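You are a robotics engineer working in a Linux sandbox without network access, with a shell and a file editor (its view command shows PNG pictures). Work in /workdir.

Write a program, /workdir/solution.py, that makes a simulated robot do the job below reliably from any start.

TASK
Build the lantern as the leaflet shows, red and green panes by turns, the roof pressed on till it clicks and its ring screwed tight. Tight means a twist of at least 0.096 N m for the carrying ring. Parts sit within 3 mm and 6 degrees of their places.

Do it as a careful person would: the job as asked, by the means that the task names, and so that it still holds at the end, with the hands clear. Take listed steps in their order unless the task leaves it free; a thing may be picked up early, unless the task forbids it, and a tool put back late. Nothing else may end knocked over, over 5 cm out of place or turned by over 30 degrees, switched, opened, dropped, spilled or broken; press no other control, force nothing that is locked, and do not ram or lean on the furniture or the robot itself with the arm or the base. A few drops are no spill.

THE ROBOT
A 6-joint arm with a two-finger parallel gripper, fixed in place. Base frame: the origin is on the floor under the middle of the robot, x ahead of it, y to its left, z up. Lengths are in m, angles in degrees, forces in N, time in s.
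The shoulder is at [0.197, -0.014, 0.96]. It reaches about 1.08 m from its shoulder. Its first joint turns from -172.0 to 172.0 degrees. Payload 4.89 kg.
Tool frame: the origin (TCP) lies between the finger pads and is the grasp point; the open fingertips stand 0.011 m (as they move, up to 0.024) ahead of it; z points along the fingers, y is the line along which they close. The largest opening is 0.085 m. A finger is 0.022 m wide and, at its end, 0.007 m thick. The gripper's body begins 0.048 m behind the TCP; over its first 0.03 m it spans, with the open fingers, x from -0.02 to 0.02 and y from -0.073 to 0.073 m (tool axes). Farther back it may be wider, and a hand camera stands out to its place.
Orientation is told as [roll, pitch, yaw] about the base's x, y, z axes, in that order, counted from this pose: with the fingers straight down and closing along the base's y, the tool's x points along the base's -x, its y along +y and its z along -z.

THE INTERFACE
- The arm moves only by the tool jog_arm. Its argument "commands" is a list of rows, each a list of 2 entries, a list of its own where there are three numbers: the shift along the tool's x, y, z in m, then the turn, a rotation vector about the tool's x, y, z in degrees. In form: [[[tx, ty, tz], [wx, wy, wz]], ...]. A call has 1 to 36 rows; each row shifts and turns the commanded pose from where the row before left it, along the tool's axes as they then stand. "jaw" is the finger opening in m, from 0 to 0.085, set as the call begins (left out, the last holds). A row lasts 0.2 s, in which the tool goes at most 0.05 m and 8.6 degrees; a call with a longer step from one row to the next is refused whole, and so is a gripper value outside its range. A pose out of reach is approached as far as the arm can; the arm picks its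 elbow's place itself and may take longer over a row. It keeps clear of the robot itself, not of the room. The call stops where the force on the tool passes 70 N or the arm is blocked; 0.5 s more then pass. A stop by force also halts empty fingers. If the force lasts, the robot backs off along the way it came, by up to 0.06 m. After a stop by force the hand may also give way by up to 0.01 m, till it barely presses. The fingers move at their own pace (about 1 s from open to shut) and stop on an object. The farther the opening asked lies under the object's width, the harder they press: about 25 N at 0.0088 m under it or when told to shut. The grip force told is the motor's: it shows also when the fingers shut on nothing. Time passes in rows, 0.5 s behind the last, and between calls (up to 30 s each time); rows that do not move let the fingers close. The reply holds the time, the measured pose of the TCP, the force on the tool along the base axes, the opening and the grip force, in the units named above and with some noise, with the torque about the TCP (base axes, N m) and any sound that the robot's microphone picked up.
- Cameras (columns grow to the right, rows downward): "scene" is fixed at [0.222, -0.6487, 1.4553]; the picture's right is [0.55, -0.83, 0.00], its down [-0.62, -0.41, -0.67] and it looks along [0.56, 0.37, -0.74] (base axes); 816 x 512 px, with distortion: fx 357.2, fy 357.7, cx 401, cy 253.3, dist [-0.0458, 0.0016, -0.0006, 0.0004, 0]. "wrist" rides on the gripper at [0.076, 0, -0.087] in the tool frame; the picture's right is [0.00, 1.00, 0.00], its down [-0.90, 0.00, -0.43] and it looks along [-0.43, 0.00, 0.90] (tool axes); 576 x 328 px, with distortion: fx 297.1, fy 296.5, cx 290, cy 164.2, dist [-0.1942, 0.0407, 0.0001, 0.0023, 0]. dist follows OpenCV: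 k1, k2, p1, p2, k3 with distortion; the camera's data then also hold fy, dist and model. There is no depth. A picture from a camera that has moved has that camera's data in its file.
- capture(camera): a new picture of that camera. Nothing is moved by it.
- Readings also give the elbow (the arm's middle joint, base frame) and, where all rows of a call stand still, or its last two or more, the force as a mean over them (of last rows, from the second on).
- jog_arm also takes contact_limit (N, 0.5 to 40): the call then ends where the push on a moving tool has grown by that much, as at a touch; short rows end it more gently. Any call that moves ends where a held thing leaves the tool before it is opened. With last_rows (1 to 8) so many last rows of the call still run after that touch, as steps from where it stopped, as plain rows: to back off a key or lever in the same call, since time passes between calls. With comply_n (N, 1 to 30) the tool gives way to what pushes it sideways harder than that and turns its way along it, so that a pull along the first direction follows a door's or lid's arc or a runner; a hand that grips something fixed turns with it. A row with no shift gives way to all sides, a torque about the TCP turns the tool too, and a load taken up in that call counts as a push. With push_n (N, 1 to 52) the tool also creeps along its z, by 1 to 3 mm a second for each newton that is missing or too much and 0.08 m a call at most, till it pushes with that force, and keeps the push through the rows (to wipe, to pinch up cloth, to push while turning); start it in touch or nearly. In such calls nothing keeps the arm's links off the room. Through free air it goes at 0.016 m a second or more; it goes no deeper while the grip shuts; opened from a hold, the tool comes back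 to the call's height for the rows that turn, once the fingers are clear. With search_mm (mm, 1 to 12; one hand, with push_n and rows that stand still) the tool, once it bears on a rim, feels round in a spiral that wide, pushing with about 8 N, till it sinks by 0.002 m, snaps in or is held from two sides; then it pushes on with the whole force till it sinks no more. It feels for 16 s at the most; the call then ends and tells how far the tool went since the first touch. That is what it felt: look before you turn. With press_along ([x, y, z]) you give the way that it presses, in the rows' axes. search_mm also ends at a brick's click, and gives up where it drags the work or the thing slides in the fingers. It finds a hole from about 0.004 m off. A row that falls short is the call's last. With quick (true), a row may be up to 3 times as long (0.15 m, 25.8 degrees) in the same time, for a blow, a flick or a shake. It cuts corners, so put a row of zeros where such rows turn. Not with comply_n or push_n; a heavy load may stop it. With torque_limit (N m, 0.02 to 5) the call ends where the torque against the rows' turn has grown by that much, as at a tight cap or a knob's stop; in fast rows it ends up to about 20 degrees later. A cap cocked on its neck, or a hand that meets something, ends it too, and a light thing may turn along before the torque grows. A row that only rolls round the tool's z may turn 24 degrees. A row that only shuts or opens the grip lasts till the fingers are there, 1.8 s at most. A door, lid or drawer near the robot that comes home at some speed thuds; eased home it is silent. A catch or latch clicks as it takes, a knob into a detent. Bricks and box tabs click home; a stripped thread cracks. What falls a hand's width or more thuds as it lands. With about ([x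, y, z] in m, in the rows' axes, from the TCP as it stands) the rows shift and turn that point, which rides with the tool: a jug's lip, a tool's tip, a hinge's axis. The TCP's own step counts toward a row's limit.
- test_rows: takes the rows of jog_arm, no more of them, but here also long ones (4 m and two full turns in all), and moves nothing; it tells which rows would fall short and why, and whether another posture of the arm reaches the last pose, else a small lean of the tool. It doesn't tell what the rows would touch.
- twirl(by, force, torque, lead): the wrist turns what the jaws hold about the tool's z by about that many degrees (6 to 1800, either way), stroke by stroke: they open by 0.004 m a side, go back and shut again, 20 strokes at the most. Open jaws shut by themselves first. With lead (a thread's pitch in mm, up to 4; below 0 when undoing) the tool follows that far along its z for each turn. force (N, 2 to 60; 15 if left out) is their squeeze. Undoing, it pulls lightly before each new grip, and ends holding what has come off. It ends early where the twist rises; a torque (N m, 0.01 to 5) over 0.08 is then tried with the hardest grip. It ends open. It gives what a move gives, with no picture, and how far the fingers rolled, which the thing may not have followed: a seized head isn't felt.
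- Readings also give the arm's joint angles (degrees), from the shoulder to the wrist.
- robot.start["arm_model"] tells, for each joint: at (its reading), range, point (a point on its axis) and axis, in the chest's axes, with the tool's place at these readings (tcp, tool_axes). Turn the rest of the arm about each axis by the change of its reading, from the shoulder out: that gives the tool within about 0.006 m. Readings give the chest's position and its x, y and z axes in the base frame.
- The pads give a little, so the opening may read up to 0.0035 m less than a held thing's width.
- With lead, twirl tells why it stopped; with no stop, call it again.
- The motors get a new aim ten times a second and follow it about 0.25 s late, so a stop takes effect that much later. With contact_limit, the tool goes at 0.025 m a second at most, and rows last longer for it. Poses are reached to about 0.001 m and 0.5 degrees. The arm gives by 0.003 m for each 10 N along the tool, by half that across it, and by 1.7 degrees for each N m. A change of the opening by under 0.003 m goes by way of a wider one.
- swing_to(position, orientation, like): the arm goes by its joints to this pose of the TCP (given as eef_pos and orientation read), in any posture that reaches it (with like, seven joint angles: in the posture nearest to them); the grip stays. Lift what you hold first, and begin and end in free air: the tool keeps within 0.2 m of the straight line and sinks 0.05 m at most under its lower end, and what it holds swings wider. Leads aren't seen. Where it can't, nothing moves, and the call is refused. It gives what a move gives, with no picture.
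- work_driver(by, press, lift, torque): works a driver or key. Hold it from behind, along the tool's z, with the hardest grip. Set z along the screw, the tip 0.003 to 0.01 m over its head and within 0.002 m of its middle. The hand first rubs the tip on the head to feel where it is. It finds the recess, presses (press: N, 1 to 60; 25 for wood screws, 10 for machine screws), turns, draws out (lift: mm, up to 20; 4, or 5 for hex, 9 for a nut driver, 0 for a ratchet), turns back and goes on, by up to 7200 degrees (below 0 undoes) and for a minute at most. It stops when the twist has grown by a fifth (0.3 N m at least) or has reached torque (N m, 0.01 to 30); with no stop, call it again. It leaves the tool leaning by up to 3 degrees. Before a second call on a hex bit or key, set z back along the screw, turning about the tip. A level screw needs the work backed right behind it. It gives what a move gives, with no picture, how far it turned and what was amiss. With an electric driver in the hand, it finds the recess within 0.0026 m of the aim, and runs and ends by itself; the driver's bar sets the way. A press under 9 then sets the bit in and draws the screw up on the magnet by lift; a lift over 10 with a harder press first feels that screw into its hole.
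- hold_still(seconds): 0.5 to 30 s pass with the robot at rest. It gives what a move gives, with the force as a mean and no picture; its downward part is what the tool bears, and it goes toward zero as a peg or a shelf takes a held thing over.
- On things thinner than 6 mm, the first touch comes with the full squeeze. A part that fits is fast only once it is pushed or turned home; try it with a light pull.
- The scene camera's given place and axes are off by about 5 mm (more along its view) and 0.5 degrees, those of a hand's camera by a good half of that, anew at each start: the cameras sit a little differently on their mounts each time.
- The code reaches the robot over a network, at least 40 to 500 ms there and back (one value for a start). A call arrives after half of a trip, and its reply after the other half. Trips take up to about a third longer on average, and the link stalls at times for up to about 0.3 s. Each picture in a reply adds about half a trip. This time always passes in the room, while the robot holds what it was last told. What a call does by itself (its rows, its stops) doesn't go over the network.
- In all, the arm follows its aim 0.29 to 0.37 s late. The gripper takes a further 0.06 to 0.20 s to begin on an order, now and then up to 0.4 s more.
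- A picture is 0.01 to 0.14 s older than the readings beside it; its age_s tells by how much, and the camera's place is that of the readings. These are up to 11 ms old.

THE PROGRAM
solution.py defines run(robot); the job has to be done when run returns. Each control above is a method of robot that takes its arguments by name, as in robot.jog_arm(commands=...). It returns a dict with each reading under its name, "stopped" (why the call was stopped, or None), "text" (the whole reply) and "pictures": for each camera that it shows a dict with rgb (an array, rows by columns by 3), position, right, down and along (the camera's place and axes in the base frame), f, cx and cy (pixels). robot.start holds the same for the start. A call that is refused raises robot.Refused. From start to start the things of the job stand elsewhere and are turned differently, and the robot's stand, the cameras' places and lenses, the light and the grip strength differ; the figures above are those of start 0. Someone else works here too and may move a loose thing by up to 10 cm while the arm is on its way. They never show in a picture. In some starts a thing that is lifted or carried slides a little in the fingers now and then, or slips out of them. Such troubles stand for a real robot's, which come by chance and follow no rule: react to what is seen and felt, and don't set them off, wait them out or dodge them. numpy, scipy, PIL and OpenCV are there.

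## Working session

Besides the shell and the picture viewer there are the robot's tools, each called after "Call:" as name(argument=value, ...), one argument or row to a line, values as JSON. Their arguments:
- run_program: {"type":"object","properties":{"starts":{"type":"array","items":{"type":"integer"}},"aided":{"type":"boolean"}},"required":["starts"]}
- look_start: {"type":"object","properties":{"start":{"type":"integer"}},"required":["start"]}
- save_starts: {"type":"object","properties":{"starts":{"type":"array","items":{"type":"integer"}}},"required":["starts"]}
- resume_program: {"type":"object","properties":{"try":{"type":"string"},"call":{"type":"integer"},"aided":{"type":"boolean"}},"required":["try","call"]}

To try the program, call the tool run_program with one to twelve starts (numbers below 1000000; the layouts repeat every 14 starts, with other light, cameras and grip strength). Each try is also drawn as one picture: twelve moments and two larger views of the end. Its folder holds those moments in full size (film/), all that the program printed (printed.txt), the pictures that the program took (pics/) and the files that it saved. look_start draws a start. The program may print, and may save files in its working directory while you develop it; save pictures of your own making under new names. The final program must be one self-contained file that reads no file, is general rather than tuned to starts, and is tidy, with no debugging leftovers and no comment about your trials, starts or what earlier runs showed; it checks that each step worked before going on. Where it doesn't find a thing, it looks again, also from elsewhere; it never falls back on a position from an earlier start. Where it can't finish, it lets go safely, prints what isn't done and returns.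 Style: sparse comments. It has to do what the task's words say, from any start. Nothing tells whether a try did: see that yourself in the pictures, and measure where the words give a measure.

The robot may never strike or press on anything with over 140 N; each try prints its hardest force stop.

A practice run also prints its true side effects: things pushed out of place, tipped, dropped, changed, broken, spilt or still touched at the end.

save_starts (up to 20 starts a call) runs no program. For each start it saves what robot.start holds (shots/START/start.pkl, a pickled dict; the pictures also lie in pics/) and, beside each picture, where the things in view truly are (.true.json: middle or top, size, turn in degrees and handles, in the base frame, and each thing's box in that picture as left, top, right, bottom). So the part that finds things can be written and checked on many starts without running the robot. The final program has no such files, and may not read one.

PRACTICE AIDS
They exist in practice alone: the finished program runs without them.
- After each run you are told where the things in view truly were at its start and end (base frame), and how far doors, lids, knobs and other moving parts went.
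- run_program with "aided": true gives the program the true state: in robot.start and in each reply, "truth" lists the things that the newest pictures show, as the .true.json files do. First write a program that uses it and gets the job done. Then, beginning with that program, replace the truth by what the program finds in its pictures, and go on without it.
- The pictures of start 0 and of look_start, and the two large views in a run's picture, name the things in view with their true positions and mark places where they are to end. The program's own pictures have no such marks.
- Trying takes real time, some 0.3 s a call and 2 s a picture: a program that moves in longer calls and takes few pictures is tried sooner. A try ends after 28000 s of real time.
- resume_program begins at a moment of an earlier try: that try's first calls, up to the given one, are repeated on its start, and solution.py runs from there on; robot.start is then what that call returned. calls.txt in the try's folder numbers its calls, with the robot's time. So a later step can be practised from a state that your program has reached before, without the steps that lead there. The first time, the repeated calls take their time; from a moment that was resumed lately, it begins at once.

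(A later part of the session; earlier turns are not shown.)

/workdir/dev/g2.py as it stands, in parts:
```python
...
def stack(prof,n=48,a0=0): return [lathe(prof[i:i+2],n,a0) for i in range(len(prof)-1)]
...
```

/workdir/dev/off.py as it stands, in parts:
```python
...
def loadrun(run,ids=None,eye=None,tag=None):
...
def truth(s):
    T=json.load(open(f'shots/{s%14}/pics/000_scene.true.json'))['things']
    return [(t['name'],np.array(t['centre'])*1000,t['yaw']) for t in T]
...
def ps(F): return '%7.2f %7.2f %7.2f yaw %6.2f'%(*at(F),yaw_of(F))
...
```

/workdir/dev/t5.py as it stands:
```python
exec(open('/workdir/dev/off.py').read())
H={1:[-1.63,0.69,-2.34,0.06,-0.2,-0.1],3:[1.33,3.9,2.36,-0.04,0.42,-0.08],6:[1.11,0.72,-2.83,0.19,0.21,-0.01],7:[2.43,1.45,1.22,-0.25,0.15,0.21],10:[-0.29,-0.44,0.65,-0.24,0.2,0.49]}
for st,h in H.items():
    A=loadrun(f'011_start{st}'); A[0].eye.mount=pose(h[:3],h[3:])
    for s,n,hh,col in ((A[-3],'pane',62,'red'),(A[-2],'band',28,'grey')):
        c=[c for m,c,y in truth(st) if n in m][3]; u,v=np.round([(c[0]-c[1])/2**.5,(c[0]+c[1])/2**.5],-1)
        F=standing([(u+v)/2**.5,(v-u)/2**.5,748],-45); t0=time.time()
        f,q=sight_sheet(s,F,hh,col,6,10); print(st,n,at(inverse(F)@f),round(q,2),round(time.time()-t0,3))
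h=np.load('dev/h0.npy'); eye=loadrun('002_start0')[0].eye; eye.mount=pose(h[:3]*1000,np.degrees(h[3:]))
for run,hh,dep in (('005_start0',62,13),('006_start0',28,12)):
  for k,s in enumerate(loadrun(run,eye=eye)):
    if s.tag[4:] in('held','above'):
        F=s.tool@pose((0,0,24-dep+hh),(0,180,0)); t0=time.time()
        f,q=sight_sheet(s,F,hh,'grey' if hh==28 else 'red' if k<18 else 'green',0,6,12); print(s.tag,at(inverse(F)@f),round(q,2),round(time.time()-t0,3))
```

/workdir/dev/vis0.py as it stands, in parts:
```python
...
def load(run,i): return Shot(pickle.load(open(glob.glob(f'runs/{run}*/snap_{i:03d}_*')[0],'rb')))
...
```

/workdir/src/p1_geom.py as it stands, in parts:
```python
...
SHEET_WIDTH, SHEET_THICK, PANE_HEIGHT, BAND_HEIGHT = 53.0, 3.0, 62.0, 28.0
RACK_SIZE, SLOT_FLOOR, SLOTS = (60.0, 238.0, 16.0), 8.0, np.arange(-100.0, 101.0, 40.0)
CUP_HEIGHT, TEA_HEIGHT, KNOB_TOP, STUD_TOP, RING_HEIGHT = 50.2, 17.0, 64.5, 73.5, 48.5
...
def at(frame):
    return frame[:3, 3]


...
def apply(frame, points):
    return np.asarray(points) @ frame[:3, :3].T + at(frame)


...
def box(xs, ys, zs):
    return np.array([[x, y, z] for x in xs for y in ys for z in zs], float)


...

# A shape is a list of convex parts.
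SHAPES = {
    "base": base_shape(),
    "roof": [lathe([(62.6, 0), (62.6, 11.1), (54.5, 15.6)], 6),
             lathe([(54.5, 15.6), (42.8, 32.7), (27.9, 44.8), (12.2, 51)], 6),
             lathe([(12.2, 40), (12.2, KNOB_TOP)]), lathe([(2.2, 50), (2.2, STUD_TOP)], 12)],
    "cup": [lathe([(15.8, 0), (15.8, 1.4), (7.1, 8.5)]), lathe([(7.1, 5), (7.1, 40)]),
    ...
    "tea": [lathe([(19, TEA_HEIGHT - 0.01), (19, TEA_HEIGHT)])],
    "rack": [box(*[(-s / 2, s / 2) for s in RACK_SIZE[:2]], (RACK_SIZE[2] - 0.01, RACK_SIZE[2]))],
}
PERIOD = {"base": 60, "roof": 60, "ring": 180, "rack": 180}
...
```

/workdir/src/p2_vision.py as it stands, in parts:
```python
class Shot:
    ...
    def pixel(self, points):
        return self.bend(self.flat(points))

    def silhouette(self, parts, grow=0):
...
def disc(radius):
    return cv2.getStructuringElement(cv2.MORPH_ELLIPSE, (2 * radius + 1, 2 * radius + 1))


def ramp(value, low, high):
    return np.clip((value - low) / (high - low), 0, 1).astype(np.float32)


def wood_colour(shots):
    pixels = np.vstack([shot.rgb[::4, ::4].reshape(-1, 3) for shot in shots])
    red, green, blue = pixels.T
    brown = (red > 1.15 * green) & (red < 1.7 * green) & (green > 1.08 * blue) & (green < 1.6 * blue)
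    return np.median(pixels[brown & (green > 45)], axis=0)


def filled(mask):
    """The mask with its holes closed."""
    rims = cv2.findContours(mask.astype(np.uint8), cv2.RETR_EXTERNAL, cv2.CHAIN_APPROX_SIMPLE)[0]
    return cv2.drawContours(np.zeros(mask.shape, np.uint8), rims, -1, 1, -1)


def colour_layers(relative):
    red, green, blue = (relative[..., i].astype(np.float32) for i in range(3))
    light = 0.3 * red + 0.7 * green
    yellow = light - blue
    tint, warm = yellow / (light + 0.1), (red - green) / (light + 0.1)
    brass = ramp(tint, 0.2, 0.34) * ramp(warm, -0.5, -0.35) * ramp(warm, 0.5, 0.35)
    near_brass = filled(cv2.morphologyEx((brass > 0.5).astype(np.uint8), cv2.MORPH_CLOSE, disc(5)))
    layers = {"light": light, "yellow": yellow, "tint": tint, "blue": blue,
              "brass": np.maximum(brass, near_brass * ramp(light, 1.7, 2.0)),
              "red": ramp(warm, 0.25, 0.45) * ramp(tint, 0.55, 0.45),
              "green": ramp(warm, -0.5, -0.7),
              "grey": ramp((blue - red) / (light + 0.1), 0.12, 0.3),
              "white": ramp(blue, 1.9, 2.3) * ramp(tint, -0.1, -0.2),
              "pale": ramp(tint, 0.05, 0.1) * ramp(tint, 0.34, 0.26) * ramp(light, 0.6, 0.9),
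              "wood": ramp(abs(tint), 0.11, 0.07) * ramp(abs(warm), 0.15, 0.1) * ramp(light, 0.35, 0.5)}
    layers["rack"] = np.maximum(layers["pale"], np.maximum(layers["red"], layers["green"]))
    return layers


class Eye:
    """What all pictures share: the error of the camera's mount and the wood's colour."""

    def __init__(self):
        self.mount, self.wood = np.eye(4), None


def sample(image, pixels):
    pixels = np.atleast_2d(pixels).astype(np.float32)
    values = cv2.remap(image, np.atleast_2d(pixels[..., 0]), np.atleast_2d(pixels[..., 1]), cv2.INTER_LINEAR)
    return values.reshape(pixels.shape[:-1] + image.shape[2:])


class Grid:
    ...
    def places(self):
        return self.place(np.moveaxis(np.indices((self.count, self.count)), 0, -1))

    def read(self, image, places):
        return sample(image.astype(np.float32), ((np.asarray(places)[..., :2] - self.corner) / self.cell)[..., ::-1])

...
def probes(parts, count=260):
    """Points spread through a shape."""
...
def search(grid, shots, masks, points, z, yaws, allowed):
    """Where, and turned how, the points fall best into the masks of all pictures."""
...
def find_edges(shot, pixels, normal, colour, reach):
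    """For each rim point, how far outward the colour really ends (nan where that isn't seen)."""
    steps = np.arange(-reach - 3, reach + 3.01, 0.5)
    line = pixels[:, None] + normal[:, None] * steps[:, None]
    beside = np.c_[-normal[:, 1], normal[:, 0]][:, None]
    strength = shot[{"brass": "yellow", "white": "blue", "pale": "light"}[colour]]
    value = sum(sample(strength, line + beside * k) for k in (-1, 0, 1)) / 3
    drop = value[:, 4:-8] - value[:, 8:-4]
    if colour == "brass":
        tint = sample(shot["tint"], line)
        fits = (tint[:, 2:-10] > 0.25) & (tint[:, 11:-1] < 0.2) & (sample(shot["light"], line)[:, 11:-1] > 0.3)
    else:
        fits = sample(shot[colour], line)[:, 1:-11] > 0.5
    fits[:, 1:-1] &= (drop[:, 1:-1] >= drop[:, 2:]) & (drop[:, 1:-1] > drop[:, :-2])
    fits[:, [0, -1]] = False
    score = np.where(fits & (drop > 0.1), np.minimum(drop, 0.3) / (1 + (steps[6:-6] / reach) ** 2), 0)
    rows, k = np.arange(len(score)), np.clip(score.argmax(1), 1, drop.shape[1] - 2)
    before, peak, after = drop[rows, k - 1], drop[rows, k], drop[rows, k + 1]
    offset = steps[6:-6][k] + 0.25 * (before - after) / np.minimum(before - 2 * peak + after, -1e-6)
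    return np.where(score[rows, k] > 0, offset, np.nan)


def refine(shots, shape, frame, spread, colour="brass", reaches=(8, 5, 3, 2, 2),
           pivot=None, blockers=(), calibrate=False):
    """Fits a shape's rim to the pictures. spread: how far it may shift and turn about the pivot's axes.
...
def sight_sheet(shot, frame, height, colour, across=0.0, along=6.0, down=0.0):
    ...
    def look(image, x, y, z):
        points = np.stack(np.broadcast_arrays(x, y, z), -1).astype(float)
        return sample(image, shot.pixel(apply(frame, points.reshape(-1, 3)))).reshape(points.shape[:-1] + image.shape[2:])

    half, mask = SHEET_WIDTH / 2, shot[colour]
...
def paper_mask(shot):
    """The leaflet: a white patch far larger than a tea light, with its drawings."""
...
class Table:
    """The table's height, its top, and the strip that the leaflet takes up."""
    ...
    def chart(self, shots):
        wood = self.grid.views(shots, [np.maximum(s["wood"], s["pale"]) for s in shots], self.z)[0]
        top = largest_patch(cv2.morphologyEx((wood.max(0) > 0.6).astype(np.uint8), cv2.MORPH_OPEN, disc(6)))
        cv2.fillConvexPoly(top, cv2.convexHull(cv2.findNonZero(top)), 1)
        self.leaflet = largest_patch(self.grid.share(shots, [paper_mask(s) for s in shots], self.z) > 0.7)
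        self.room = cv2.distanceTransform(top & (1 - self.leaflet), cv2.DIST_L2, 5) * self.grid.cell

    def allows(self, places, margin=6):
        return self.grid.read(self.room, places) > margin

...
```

View /workdir/v/a.png

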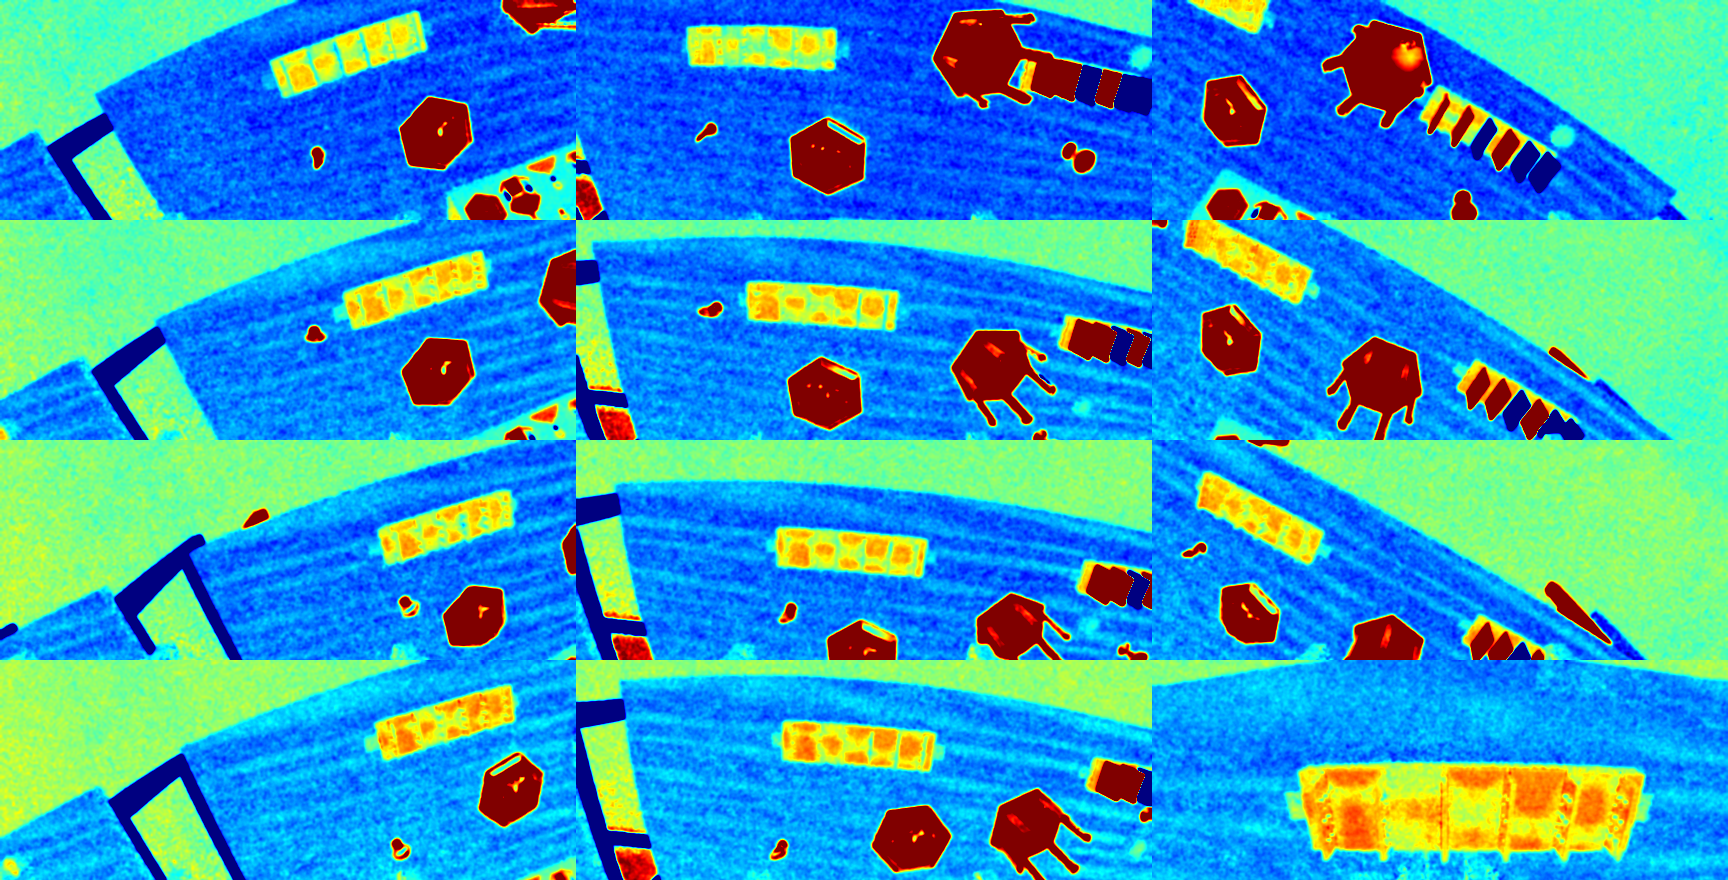

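```bash
cd /workdir; python3 - <<'E'
s=open('src/p2_vision.py').read()
a=s.index('def colour_layers'); b=s.index('class Eye')
s=s[:a]+'''def colour_layers(relative):
    red, green, blue = (relative[..., i].astype(np.float32) for i in range(3))
    light = 0.3 * red + 0.7 * green
    yellow = light - blue
    tint, warm = yellow / (light + 0.1), (red - green) / (light + 0.1)
    hue = cv2.GaussianBlur((green - 0.583 * red - 0.417 * blue) / (light + 0.1), (0, 0), 0.8)
    brass = ramp(tint, 0.2, 0.34) * ramp(warm, -0.5, -0.35) * ramp(hue, -0.02, 0.04)
    near_brass = filled(cv2.morphologyEx((brass > 0.5).astype(np.uint8), cv2.MORPH_CLOSE, disc(5)))
    return {"light": light, "yellow": yellow, "tint": tint, "blue": blue, "hue": hue,
            "brass": np.maximum(brass, near_brass * ramp(light, 1.7, 2.0)),
            "red": ramp(warm, 0.25, 0.45) * ramp(hue, -0.04, -0.1),
            "green": ramp(warm, -0.5, -0.7),
            "glass": np.maximum(ramp(hue, -0.05, -0.1), ramp(hue, 0.09, 0.13) * ramp(warm, -0.25, -0.35)),
            "grey": ramp((blue - red) / (light + 0.1), 0.12, 0.3),
            "white": ramp(blue, 1.9, 2.3) * ramp(tint, -0.1, -0.2),
            "pale": ramp(hue, 0.025, 0.045) * ramp(hue, 0.14, 0.11) * ramp(tint, -0.15, -0.05),
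            "wood": ramp(abs(hue), 0.035, 0.02) * ramp(abs(tint), 0.2, 0.14) * ramp(light, 0.35, 0.5)}


'''+s[b:]
s=s.replace('''    return np.median(pixels[brown & (green > 45)], axis=0)''','''    wood = pixels[brown & (green > 45)]
    return np.median(wood / wood[:, 1:2], axis=0) * np.median(wood[:, 1])''')
s=s.replace('''    pixels = np.atleast_2d(pixels).astype(np.float32)
    values = cv2.remap(image, np.atleast_2d(pixels[..., 0]), np.atleast_2d(pixels[..., 1]), cv2.INTER_LINEAR)
''','''    table = pixels.reshape(len(pixels) if pixels.ndim > 1 else 1, -1, 2).astype(np.float32)
    values = cv2.remap(image, table, None, cv2.INTER_LINEAR)
''')
s=s.replace('''        points = np.stack(np.broadcast_arrays(x, y, z), -1).astype(float)
        return sample(image, shot.pixel(apply(frame, points.reshape(-1, 3)))).reshape(points.shape[:-1] + image.shape[2:])
''','''        return sample(image, shot.pixel(apply(frame, np.stack(np.broadcast_arrays(x, y, z), -1))))
''')
s=s.replace('''fits = sample(shot[colour], line)[:, 1:-11] > 0.5''','''inside = sample(shot[colour], line)
        fits = (inside[:, 1:-11] > 0.5) & (inside[:, 12:] < 0.5)''')
s=s.replace('"pale": "light"}','"pale": "pale"}')
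open('src/p2_vision.py','w').write(s)
s=open('src/p1_geom.py').read()
s=s.replace('''    "rack": [box(*[(-s / 2, s / 2) for s in RACK_SIZE[:2]], (RACK_SIZE[2] - 0.01, RACK_SIZE[2]))],
''','''    "rack": [box((-RACK_WIDTH / 2, RACK_WIDTH / 2), (-RACK_LENGTH / 2, RACK_LENGTH / 2), (0, RACK_HEIGHT))],
''').replace("RACK_SIZE, SLOT_FLOOR, SLOTS = (60.0, 238.0, 16.0), 8.0, np.arange(-100.0, 101.0, 40.0)","RACK_WIDTH, RACK_LENGTH, RACK_HEIGHT, SLOT_FLOOR = 60.0, 238.0, 16.0, 8.0\nSLOTS = np.arange(-100.0, 101.0, 40.0)")
s=s.replace('''# A shape is a list''','''def sheet_shape(height):
    return box((-SHEET_WIDTH / 2, SHEET_WIDTH / 2), (-SHEET_THICK / 2, SHEET_THICK / 2), (0, height))


def racked_shape(height):
    return [sheet_shape(height) + (0, y, SLOT_FLOOR) for y in SLOTS]


# A shape is a list''')
open('src/p1_geom.py','w').write(s)
E
cat > dev/t4.py <<'E'
exec(open('/workdir/dev/off.py').read())
ims=[]
for st in (1,2,3,6,7,10):
    A=loadrun(f'011_start{st}'); S=A[:4]; t0=time.time(); T={n:(c,y) for n,c,y in truth(st)}
    tb=Table(S); g=tb.grid; z=tb.z
    ok=tb.allows(g.places())
    keep=[1-paper_mask(s) for s in S]; F={}
    for n in ('base','roof','cup','pane','band','ring','tea'):
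        t0=time.time(); lay={'tea':'white','pane':'glass','band':'pale'}.get(n,'brass'); k='rack' if n in('pane','band') else n
        yaws=np.arange(0,PERIOD.get(k,1),{'rack':5,'ring':30}.get(k,10))
        sc,f=search(g,S,[s[lay]*k for s,k in zip(S,keep)],probes(racked_shape(62) if n=='pane' else SHAPES[k]),z,yaws+2,ok); t1=time.time()
        bl=racked_shape(62 if n=='pane' else 28) if k=='rack' else ()
        f2,sup=refine(S,SHAPES[k],f,(10,10,10*(n=='base'),0,0,20*(k in PERIOD)),{'tea':'white','rack':'pale'}.get(k,'brass'),calibrate=n=='base',blockers=bl); z=at(f2)[2]
        if n=='base': tb.z=z; tb.chart(S); ok=tb.allows(g.places())
        tr=[c for m,c,y in truth(st) if n in m]
        print(n,round(sc,2),at(f)[:2],'|',ps(f2),sup,'err',(at(f2)-np.mean(tr,0))[:2] if tr else '',round(t1-t0,2))
        F[n]=f2; keep=[m*(1-s.silhouette([apply(f2,p) for p in SHAPES[k]+list(bl)],4)) for s,m in zip(S,keep)]
    C=[s for s in A if 'cal' in s.tag]
    if C:
        f,sup=refine(C,SHAPES['base'],F['base'],(10,10,10,0,0,20),calibrate=True,reaches=(12,8,5,3,2,2))
        for s,n in zip(A[-3:-1],('pane','band')):
            r=F[n].copy(); r[2,3]=740
            r,sup=refine([s],SHAPES['rack'],r,(10,10,0,0,0,10),'pale',blockers=racked_shape(62 if n=='pane' else 28)); print('   rack',ps(r),sup,(np.array([at(r)[0]-at(r)[1],at(r)[0]+at(r)[1]])/2**.5))
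E
python3 dev/t4.py; python3 dev/t5.py
```

```text
base 0.9 [ 842.33 -269.48] |  839.62 -272.60  735.58 yaw  47.39 [0.   0.94 0.94 0.94] err [ 1.62 -0.6 ] 0.33
roof 0.94 [ 719.33 -458.48] |  723.36 -456.34  735.58 yaw  28.39 [0.85 0.85 0.73 1.  ] err [ 1.36 -1.34] 0.26
cup 0.48 [1007.33  -41.48] | 1009.78  -34.07  735.58 yaw   2.00 [0.   0.43 0.2  0.2 ] err [ 1.78 -0.07] 0.13
pane 0.69 [920.33 -35.48] |  916.61  -34.38  735.58 yaw -225.16 [0.   0.6  0.84 0.67] err [4.45 1.12] 0.55
band 0.86 [ 536.33 -416.48] |  531.72 -418.50  735.58 yaw -224.96 [0.82 0.92 0.85 0.58] err [ 1.38 -1.34] 0.41
ring 0.64 [ 578.33 -647.48] |  579.44 -647.75  735.58 yaw  65.97 [0.86 0.66 0.67 0.  ] err  0.17
tea 0.89 [1067.33  -83.48] | 1065.01  -83.31  735.58 yaw   2.00 [0.  1.  0.7 0. ] err [1.01 0.69] 0.02
   rack  912.17  -36.22  740.00 yaw -225.24 [0.8] [670.61 619.39]
   rack  530.50 -417.67  740.00 yaw -225.07 [0.87] [670.46  79.79]
base 0.86 [ 989.18 -314.27] |  992.69 -314.70  735.17 yaw  55.94 [0.   0.96 0.97 0.95] err [ 2.69 -4.7 ] 0.29
roof 0.94 [ 659.18 -638.27] |  660.30 -644.96  735.17 yaw  37.34 [0.88 0.75 0.78 0.  ] err [ 0.3  -5.96] 0.23
cup 0.9 [ 833.18 -524.27] |  831.81 -522.98  735.17 yaw   2.00 [0.78 0.71 0.69 0.  ] err [ 1.81 -3.98] 0.13
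pane 0.64 [ 923.18 -113.27] |  917.57 -109.94  735.17 yaw -225.10 [0.   0.64 0.98 0.6 ] err [ 5.41 -3.77] 0.56
band 0.87 [ 533.18 -491.27] |  531.79 -492.02  735.17 yaw -225.15 [0.88 0.88 0.84 0.  ] err [ 1.46 -4.19] 0.41
ring 0.63 [ 386.18 -623.27] |  385.32 -625.05  735.17 yaw -223.50 [0.96 0.75 0.   0.  ] err  0.16
tea 0.89 [ 836.18 -389.27] |  835.72 -390.54  735.17 yaw   2.00 [0.8 0.7 0.8 1. ] err [ 2.72 -4.54] 0.02
base 0.82 [ 853.8  -317.73] |  865.15 -320.03  741.43 yaw   1.83 [0.69 0.97 0.97 0.94] err [-1.85 -2.03] 0.28
roof 0.93 [ 721.8  -566.73] |  728.05 -569.02  741.43 yaw  -9.09 [0.81 0.59 0.76 0.  ] err [-0.95 -1.02] 0.18
cup 0.84 [1123.8  -122.73] | 1118.77 -124.15  741.43 yaw   2.00 [0.   0.71 0.74 0.  ] err [-0.23 -2.15] 0.11
pane 0.6 [955.8  -74.73] |  951.29  -72.23  741.43 yaw -225.65 [0.   0.65 1.   0.67] err [ 3.79 -1.56] 0.53
band 0.87 [ 559.8  -458.73] |  564.82 -454.32  741.43 yaw -225.27 [0.81 0.92 0.84 0.38] err [-0.85 -1.82] 0.41
ring 0.56 [ 571.8  -602.73] |  574.53 -604.60  741.43 yaw  72.19 [0.77 0.82 0.67 0.  ] err  0.19
tea 0.86 [ 976.8  -179.73] |  975.24 -179.74  741.43 yaw   2.00 [0.  1.  0.9 1. ] err [-0.76 -1.74] 0.02
   rack  948.62  -71.11  740.00 yaw -225.12 [0.94] [721.05 620.49]
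   rack  566.41 -452.67  740.00 yaw -224.87 [0.88] [720.6   80.43]
base 0.91 [ 763.95 -299.27] |  763.75 -299.25  736.84 yaw  21.60 [0.78 0.93 0.97 0.95] err [ 0.75 -3.25] 0.26
roof 0.94 [ 610.95 -560.27] |  617.61 -562.64  736.84 yaw  -7.02 [0.74 0.77 0.9  0.  ] err [-0.39 -3.64] 0.2
cup 0.92 [ 982.95 -293.27] |  981.55 -292.06  736.84 yaw   2.00 [0.   0.74 0.68 0.67] err [ 0.55 -4.06] 0.12
pane 0.68 [883.95 -74.27] |  881.32  -73.78  736.84 yaw -225.48 [0.   0.69 0.89 0.7 ] err [ 4.49 -3.11] 0.5
band 0.85 [ 496.95 -455.27] |  495.18 -456.26  736.84 yaw -225.28 [0.9  0.92 0.86 0.  ] err [ 0.18 -3.76] 0.4
ring 0.72 [ 376.95 -593.27] |  377.91 -594.30  736.84 yaw  31.92 [0.9  0.82 0.   0.  ] err  0.17
tea 0.9 [ 970.95 -185.27] |  968.32 -185.55  736.84 yaw   2.00 [0.   1.   0.95 1.  ] err [ 1.32 -3.55] 0.02
   rack  878.06  -71.42  740.00 yaw -225.26 [0.89] [671.38 570.38]
   rack  496.45 -452.95  740.00 yaw -225.23 [0.87] [671.33  30.76]
base 0.82 [ 755.4  -260.28] |  764.75 -262.28  740.30 yaw  41.02 [0.6  0.95 0.94 0.96] err [ 0.75 -3.28] 0.27
roof 0.93 [ 722.4  -530.28] |  726.25 -534.51  740.30 yaw  46.94 [0.86 0.65 0.8  0.  ] err [ 0.25 -4.51] 0.22
cup 0.86 [ 926.4  -248.28] |  921.16 -243.41  740.30 yaw   2.00 [0.   0.63 0.75 0.67] err [ 1.16 -3.41] 0.11
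pane 0.68 [923.4  -41.28] |  917.80  -37.26  740.30 yaw -225.35 [0.   0.56 0.9  0.65] err [ 5.63 -1.76] 0.52
band 0.84 [ 536.4  -419.28] |  530.40 -421.26  740.30 yaw -225.26 [0.83 0.87 0.95 0.77] err [ 0.07 -4.09] 0.41
ring 0.54 [ 587.4  -656.28] |  587.33 -657.07  740.30 yaw  65.99 [0.82 0.65 0.66 0.  ] err  0.17
tea 0.92 [1022.4  -281.28] | 1020.46 -280.95  740.30 yaw   2.00 [0.   0.95 0.85 1.  ] err [ 2.46 -3.95] 0.02
   rack  912.83  -36.20  740.00 yaw -225.28 [0.91] [671.06 619.87]
   rack  531.14 -417.57  740.00 yaw -225.15 [0.87] [670.84  80.31]
base 0.81 [ 614.  -239.6] |  619.24 -236.35  742.39 yaw  27.06 [0.72 0.89 0.9  0.88] err [1.24 1.65] 0.25
roof 0.94 [ 596.  -533.6] |  599.94 -536.23  742.39 yaw  47.24 [0.83 0.78 0.88 0.  ] err [1.94 0.77] 0.25
cup 0.94 [ 884.  -182.6] |  884.08 -180.51  742.39 yaw   2.00 [0.   0.74 0.73 0.67] err [1.08 1.49] 0.11
pane 0.65 [ 773.  -104.6] |  773.31 -104.24  742.39 yaw -224.77 [0.   0.12 0.82 0.71] err [2.64 1.76] 0.54
band 0.81 [ 389.  -491.6] |  390.00 -488.42  742.39 yaw -224.98 [0.88 0.89 0.81 0.  ] err [ 1.17 -0.59] 0.4
ring 0.75 [ 422.  -656.6] |  422.42 -658.64  742.39 yaw  88.62 [0.88 0.94 0.   0.  ] err  0.16
tea 0.9 [803.   15.4] |  802.32   15.86  742.39 yaw   2.00 [0. 1. 1. 1.] err [0.32 1.86] 0.02
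   rack  771.12 -106.64  740.00 yaw -225.37 [0.81] [620.67 469.86]
   rack  389.89 -487.68  740.00 yaw -225.11 [0.87] [620.53 -69.15]
1 pane [-0.4  -0.75  0.  ] 1.0 0.013
1 band [-0.2 -0.5  0. ] 0.92 0.011
3 pane [0.4 0.  0. ] 1.0 0.008
3 band [ 0.4 -0.   0. ] 0.92 0.008
6 pane [0.6 0.  0. ] 1.0 0.008
6 band [ 0.8 -0.   0. ] 0.94 0.008
7 pane [-0.   -0.25  0.  ] 1.0 0.007
7 band [ 0.6  -0.25  0.  ] 0.88 0.007
10 pane [-0.2   0.25  0.  ] 1.0 0.007
10 band [0.2 0.5 0. ] 0.92 0.008
007_held [-0.2   0.   -0.75] 1.0 0.018
008_above [-1.6   0.    1.25] 1.0 0.015
011_held [ 0.  0. -1.] 1.0 0.017
012_above [-0.4  -0.   -0.75] 1.0 0.021
015_held [-0.6  0.  -1. ] 1.0 0.023
016_above [ 0.    0.   -0.75] 1.0 0.023
019_held [0.6  0.   0.75] 1.0 0.024
020_above [0.6 0.  1. ] 1.0 0.024
023_held [-0.2   0.   -0.75] 1.0 0.024
024_above [ 0.2 -0.  -1.5] 1.0 0.023
027_held [ 0.4  0.  -0.5] 1.0 0.023
028_above [-0.  -0.  -0.5] 1.0 0.023
001_held [-0.2  -0.    2.25] 0.73 0.012
002_above [-0.2  0.  -0.5] 0.78 0.012
004_held [0.   0.   1.75] 0.73 0.012
005_above [-0.    0.   -3.25] 0.35 0.013
006_held [-0.2  0.   0. ] 0.69 0.015
007_above [0. 0. 0.] 0.74 0.015
008_held [-4.2  -0.   -0.75] 0.85 0.015
009_above [-5.8   0.   -9.25] 0.62 0.015
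010_held [0.2  0.   1.25] 0.73 0.016
011_above [ 0.4  -0.    0.25] 0.28 0.014
012_held [-0.6  -0.    0.75] 0.76 0.014
013_above [-0.6  0.   0.5] 0.65 0.014
```

```bash
cd /workdir; cut -c1-210 runs/005_start0/printed.txt | head -62; grep -n "down\|press\|hold" runs/006_start0/printed.txt | cut -c1-220 | tail -14; python3 - <<'E'
import pickle,glob
d=pickle.load(open(glob.glob('runs/005_start0/snap_001*')[0],'rb')); print(d['rep'].keys()); print({k:v for k,v in d.items() if k not in('rgb','rep','p','R')})
E
```

```text
  servo 6 [ 0.4  0.  -0.7] [0.  0.2 0. ]
grip t 20.3 [0.8978, -0.1248, 0.8001] [0.0, -0.2, -45.0] F [-0.05, -0.07, 0.14] T [0.03, 0.01, 0.01] w 0.0436 g 24.4  
carry t 24.1 [0.8981, -0.1247, 0.9478] [0.0, -0.2, -45.0] F [0.0, 0.07, -0.76] T [0.0, -0.01, 0.0] w 0.0436 g 24.6  
  servo 6 [ 0.3 -0.5  0.3] [ 0.3 -0.   0.1]
down t 39.0 [0.68, -0.3491, 0.8181] [0.3, 0.0, -22.6] F [0.6, -0.4, 0.6] T [0.02, -0.03, -0.01] w 0.0436 g 25.1 stopped in row 11: the force on the tool changed by as much as was asked; the commanded pose now l
  bottom z [ 0.6804 -0.3486  0.758 ]
hold t 40.5 [0.68, -0.3491, 0.8181] [0.3, 0.0, -22.6] F [-0.03, 0.03, -0.07] T [-0.01, -0.02, -0.02] w 0.0436 g 24.3  
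press t 42.8 [0.68, -0.3491, 0.818] [0.2, 0.0, -22.6] F [0.3, -0.4, 1.2] T [-0.02, -0.03, 0.01] w 0.0436 g 24.1 stopped in row 8: the force on the tool changed by as much as was asked; the commanded pose now li
  bottom z [ 0.6803 -0.3487  0.7579]
hold t 44.3 [0.68, -0.3491, 0.818] [0.2, 0.0, -22.6] F [0.21, -0.08, 0.34] T [-0.06, -0.05, -0.02] w 0.0436 g 24.6  
pull t 46.0 [0.68, -0.3489, 0.8221] [0.3, 0.0, -22.6] F [-0.1, -0.7, -0.6] T [-0.01, -0.01, 0.03] w 0.0436 g 24.6  
hold t 47.6 [0.68, -0.3489, 0.822] [0.3, 0.0, -22.6] F [-0.16, 0.22, -0.94] T [0.03, -0.02, -0.02] w 0.0436 g 24.1  
press t 49.8 [0.6801, -0.3487, 0.8181] [0.2, 0.0, -22.6] F [0.2, 0.5, 0.8] T [-0.04, -0.03, 0.02] w 0.0436 g 23.9 stopped in row 8: the force on the tool changed by as much as was asked; the commanded pose now 
hold t 51.4 [0.6801, -0.3487, 0.8181] [0.2, 0.0, -22.6] F [0.17, -0.05, 0.07] T [-0.04, -0.02, -0.01] w 0.0436 g 24.3  
open t 53.3 [0.68, -0.3487, 0.8181] [0.2, 0.0, -22.6] F [0.22, -0.07, -0.03] T [0.0, 0.01, 0.01] w 0.0554 g 0.1  
  servo 1 [ 0.2 -0.1  0.5] [0.  0.  0.1]
grip t 62.3 [0.8583, -0.2046, 0.771] [0.0, 0.0, -44.9] F [-0.1, 0.05, 0.07] T [0.01, 0.03, 0.01] w 0.0381 g 24.2  
carry t 66.4 [0.8569, -0.2039, 0.9493] [0.0, 0.0, -44.9] F [0.27, -0.17, 0.0] T [0.01, 0.01, 0.0] w 0.0381 g 25.2  
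  servo 6 [-0.6  0.7  0.9] [-0.1  0.1  0.2]
down t 80.2 [0.68, -0.3494, 0.832] [-0.1, -0.1, -22.5] F [-0.4, -0.1, -0.2] T [-0.02, -0.02, -0.02] w 0.0381 g 24.6 stopped in row 9: the force on the tool changed by as much as was asked; the commanded pose no
  bottom z [ 0.6802 -0.3495  0.801 ]
hold t 81.8 [0.68, -0.3494, 0.832] [-0.1, -0.1, -22.5] F [-0.04, 0.04, 0.03] T [0.01, -0.01, -0.01] w 0.0381 g 25.1  
open t 83.7 [0.68, -0.3494, 0.832] [-0.1, -0.1, -22.5] F [0.19, -0.17, 0.15] T [0.0, 0.0, -0.01] w 0.0505 g 0.1  
  servo 2 [ 0.2 -0.3  0.5] [-0.1 -0.2  0. ]
  servo 6 [ 0.7 -0.2  0.1] [-0.1 -0.2  0. ]
grip t 102.3 [0.7566, -0.1207, 0.8209] [-0.1, 0.2, -45.0] F [0.1, 0.09, 0.05] T [-0.01, 0.01, 0.02] w 0.0029 g 19.9  
lift t 104.0 [0.756, -0.12, 0.841] [-0.1, 0.2, -45.0] F [-0.2, -1.5, -1.1] T [0.01, 0.01, 0.01] w 0.0029 g 20.2  
  servo 2 [-0.1 -0.1  0.8] [ 0.2  0.1 -0.2]
enter t 114.0 [0.6599, -0.399, 0.9129] [0.2, -0.1, -22.9] F [0.0, 0.5, 0.0] T [-0.01, -0.04, 0.01] w 0.0029 g 20.1  
down t 118.2 [0.6597, -0.3988, 0.8495] [0.2, -0.1, -22.9] F [0.8, 0.7, -0.9] T [-0.02, -0.02, -0.01] w 0.0029 g 20.7 stopped in row 18: the force on the tool changed by as much as was asked; the commanded pose 
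  bottom z [ 0.66   -0.3981  0.7766]
hold t 119.7 [0.6597, -0.3985, 0.8496] [0.1, -0.2, -22.9] F [1.93, -1.18, -0.24] T [-0.06, -0.01, 0.01] w 0.0029 g 19.8  
open t 121.4 [0.6587, -0.3987, 0.8496] [0.1, -0.2, -22.9] F [0.03, 0.21, 0.12] T [-0.01, 0.0, 0.01] w 0.012 g 0.0  
  servo 2 [-0.   0.2 -0.1] [ 0.  -0.1 -0.1]
  servo 0 [ 0.1  0.2 -0.3] [ 0.  -0.1 -0.1]
grip t 134.5 [0.813, -0.0639, 0.8212] [0.0, 0.1, -45.1] F [0.09, -0.13, -0.08] T [-0.05, -0.01, 0.0] w 0.0028 g 19.7  
lift t 136.3 [0.8125, -0.0631, 0.84] [0.0, 0.1, -45.1] F [0.3, 0.4, 0.3] T [0.0, -0.02, 0.0] w 0.0028 g 20.7  
  servo 6 [0.6 0.  0.2] [ 0.  -0.3 -0.1]
enter t 151.6 [0.7343, -0.3419, 0.9137] [0.0, 0.3, -82.8] F [-0.8, -0.4, 0.2] T [0.0, -0.02, 0.02] w 0.0028 g 20.2  
down t 156.8 [0.7342, -0.3418, 0.8315] [0.0, 0.2, -82.8] F [0.6, -0.2, 1.2] T [-0.05, -0.01, -0.05] w 0.0028 g 19.7 stopped in row 22: the force on the tool changed by as much as was asked; the commanded pose n
  bottom z [ 0.7345 -0.3416  0.7583]
hold t 158.3 [0.7342, -0.3418, 0.8315] [0.0, 0.3, -82.8] F [-0.08, -0.29, 0.19] T [-0.03, 0.02, 0.0] w 0.0028 g 19.8  
open t 160.2 [0.7342, -0.3418, 0.8315] [0.0, 0.3, -82.8] F [-0.08, -0.19, 0.18] T [0.0, 0.0, 0.02] w 0.0121 g 0.0  
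  servo 2 [0.3 0.2 0.7] [0.  0.2 0.2]
  servo 1 [-0.3 -0.1 -0.4] [0.  0.3 0.2]
grip t 172.8 [0.8417, -0.0353, 0.8215] [0.0, -0.3, -44.8] F [0.13, -0.18, 0.04] T [0.02, 0.02, -0.02] w 0.0029 g 20.1  
lift t 174.5 [0.842, -0.0337, 0.842] [0.0, -0.3, -44.8] F [-0.2, 0.1, -0.4] T [0.0, 0.03, 0.02] w 0.0029 g 20.0  
  servo 4 [0.1 0.3 0.1] [-0.1  0.1 -0.2]
enter t 187.4 [0.6487, -0.3064, 0.9134] [0.0, -0.1, 37.1] F [-1.0, 0.2, -0.4] T [0.06, 0.0, 0.01] w 0.0029 g 19.9  
down t 192.5 [0.6487, -0.3062, 0.8318] [-0.1, -0.1, 37.1] F [0.4, -0.6, 0.2] T [0.01, 0.0, -0.01] w 0.0029 g 19.9 stopped in row 22: the force on the tool changed by as much as was asked; the commanded pose now
  bottom z [ 0.6486 -0.3067  0.7583]
hold t 194.0 [0.6487, -0.3062, 0.8318] [-0.1, -0.1, 37.1] F [-0.09, 0.04, 0.22] T [0.02, -0.02, -0.02] w 0.0029 g 20.0  
open t 195.7 [0.6487, -0.3061, 0.8318] [-0.1, -0.1, 37.1] F [0.02, 0.03, -0.12] T [0.0, -0.01, 0.03] w 0.0123 g 0.1  
  servo 6 [ 0.8 -0.3 -0.1] [ 0.2 -0.1  0.2]
  servo 6 [-0.7 -0.2  1.4] [ 0.2 -0.1  0.2]
grip t 221.2 [0.7, -0.1759, 0.8201] [0.1, 0.1, -45.3] F [-0.18, -0.18, 0.11] T [-0.02, -0.01, -0.03] w 0.0028 g 20.1  
lift t 222.9 [0.7007, -0.1773, 0.8406] [0.2, 0.1, -45.3] F [0.5, 0.3, -0.2] T [-0.01, 0.02, 0.02] w 0.0028 g 20.2  
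  servo 2 [ 0.3 -0.2  0.9] [0.2 0.2 0.1]
enter t 233.3 [0.7123, -0.3913, 0.9148] [0.1, -0.2, 37.4] F [0.6, -0.7, -0.3] T [-0.03, -0.05, 0.0] w 0.0028 g 19.7 stopped in row 6: the force on the tool changed by as much as was asked; the commanded pose no
  bottom z [ 0.7135 -0.3911  0.8427]
hold t 234.8 [0.7123, -0.3914, 0.9148] [0.1, -0.2, 37.4] F [0.52, -0.64, -0.08] T [0.0, -0.03, -0.01] w 0.0028 g 20.1  
open t 236.5 [0.712, -0.391, 0.9146] [0.1, -0.2, 37.4] F [-0.14, -0.04, -0.1] T [-0.02, -0.01, 0.01] w 0.0121 g 0.0  
5:down t 338.1 [0.6595, -0.3982, 0.8607] [-0.1, -0.1, -22.4] F [0.7, 0.4, 1.9] T [0.0, -0.01, 0.01] w 0.0023 g 19.6 stopped in row 13: the force on the tool changed by as much as was asked 
12:down t 368.8 [0.7118, -0.392, 0.864] [-0.2, -0.3, 37.3] F [-0.4, -0.3, 0.8] T [0.0, 0.0, 0.02] w 0.0026 g 19.8 stopped in row 13: the force on the tool changed by as much as was asked 
19:down t 400.6 [0.7342, -0.3412, 0.8612] [0.0, 0.1, -82.5] F [-0.1, -0.9, 0.9] T [-0.03, -0.01, -0.01] w 0.0029 g 20.2 stopped in row 13: the force on the tool changed by as much as was asked 
27:down t 426.2 [0.7009, -0.2987, 0.8558] [-0.1, -0.1, -22.6] F [0.0, -0.2, 0.3] T [-0.01, -0.02, 0.0] w 0.0 g 20.0  
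34:down t 458.4 [0.6481, -0.3056, 0.8596] [0.0, -0.1, 37.1] F [0.0, 0.4, 1.2] T [0.01, -0.02, 0.01] w 0.003 g 19.9 stopped in row 13: the force on the tool changed by as much as was asked 
41:down t 491.7 [0.6274, -0.3567, 0.8601] [0.0, 0.1, -82.7] F [-0.2, 0.9, 0.8] T [-0.01, -0.04, 0.0] w 0.0031 g 20.1 stopped in row 13: the force on the tool changed by as much as was asked 
48:down t 520.8 [0.6808, -0.3487, 0.9191] [0.2, 0.3, -44.6] F [-2.0, 0.9, -2.1] T [-0.01, 0.02, -0.02] w 0.0255 g 24.5 stopped in row 9: the force on the tool changed by as much as was asked {'heard': 'snap'}
50:hold t 522.3 [0.6808, -0.3487, 0.9191] [0.2, 0.3, -44.6] F [-2.25, 1.11, -1.88] T [-0.05, 0.02, 0.04] w 0.0255 g 24.7  
51:press t 524.6 [0.6808, -0.3487, 0.9191] [0.2, 0.2, -44.6] F [-0.5, 0.2, -0.3] T [0.0, 0.04, 0.05] w 0.0255 g 25.0 stopped in row 9: the force on the tool changed by as much as was asked 
53:hold t 526.1 [0.6808, -0.3487, 0.9191] [0.2, 0.2, -44.6] F [0.22, 0.05, 0.25] T [0.03, -0.03, 0.01] w 0.0255 g 24.4  
54:press t 529.0 [0.6808, -0.3488, 0.9191] [0.3, 0.4, -44.5] F [-2.5, 1.8, 0.9] T [0.05, 0.03, 0.09] w 0.0255 g 24.8 stopped in row 11: the force on the tool changed by as much as was asked 
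56:hold t 530.5 [0.6808, -0.3488, 0.9191] [0.3, 0.4, -44.5] F [-1.89, 2.41, 0.81] T [0.01, -0.03, 0.08] w 0.0255 g 24.7  
57:press t 534.0 [0.6811, -0.3494, 0.9155] [0.2, -0.2, -44.3] F [-3.8, 2.2, 21.0] T [0.03, 0.06, 0.08] w 0.0255 g 25.3  
59:hold t 535.5 [0.6811, -0.3494, 0.9154] [0.2, -0.3, -44.3] F [-2.77, 2.47, 20.7] T [0.06, 0.08, 0.11] w 0.0255 g 25.0  
dict_keys(['stopped', 'text', 'time', 'eef_pos', 'orientation', 'ft_force', 'wrist_torque', 'gripper_width', 'grasp_force', 'joint angles', 'elbow', "joints allow a turn about the tool's z of", 'chest position', 'chest axes', 'truth'])
{'position': array([ 0.6095, -0.3204,  0.9219]), 'right': array([0.3825, 0.9239, 0.0055]), 'down': array([ 0.8341, -0.3478,  0.4283]), 'along': array([ 0.3977, -0.1592, -0.9036]), 'f': 297.1, 'cx': 290.0, 'cy': 164.2, 'fy': 296.5, 'dist': array([-1.942e-01,  4.070e-02,  1.000e-04,  2.300e-03,  0.000e+00]), 'model': 'radial', 'age_s': 0.035, 'tag': 'cupabove'}
```

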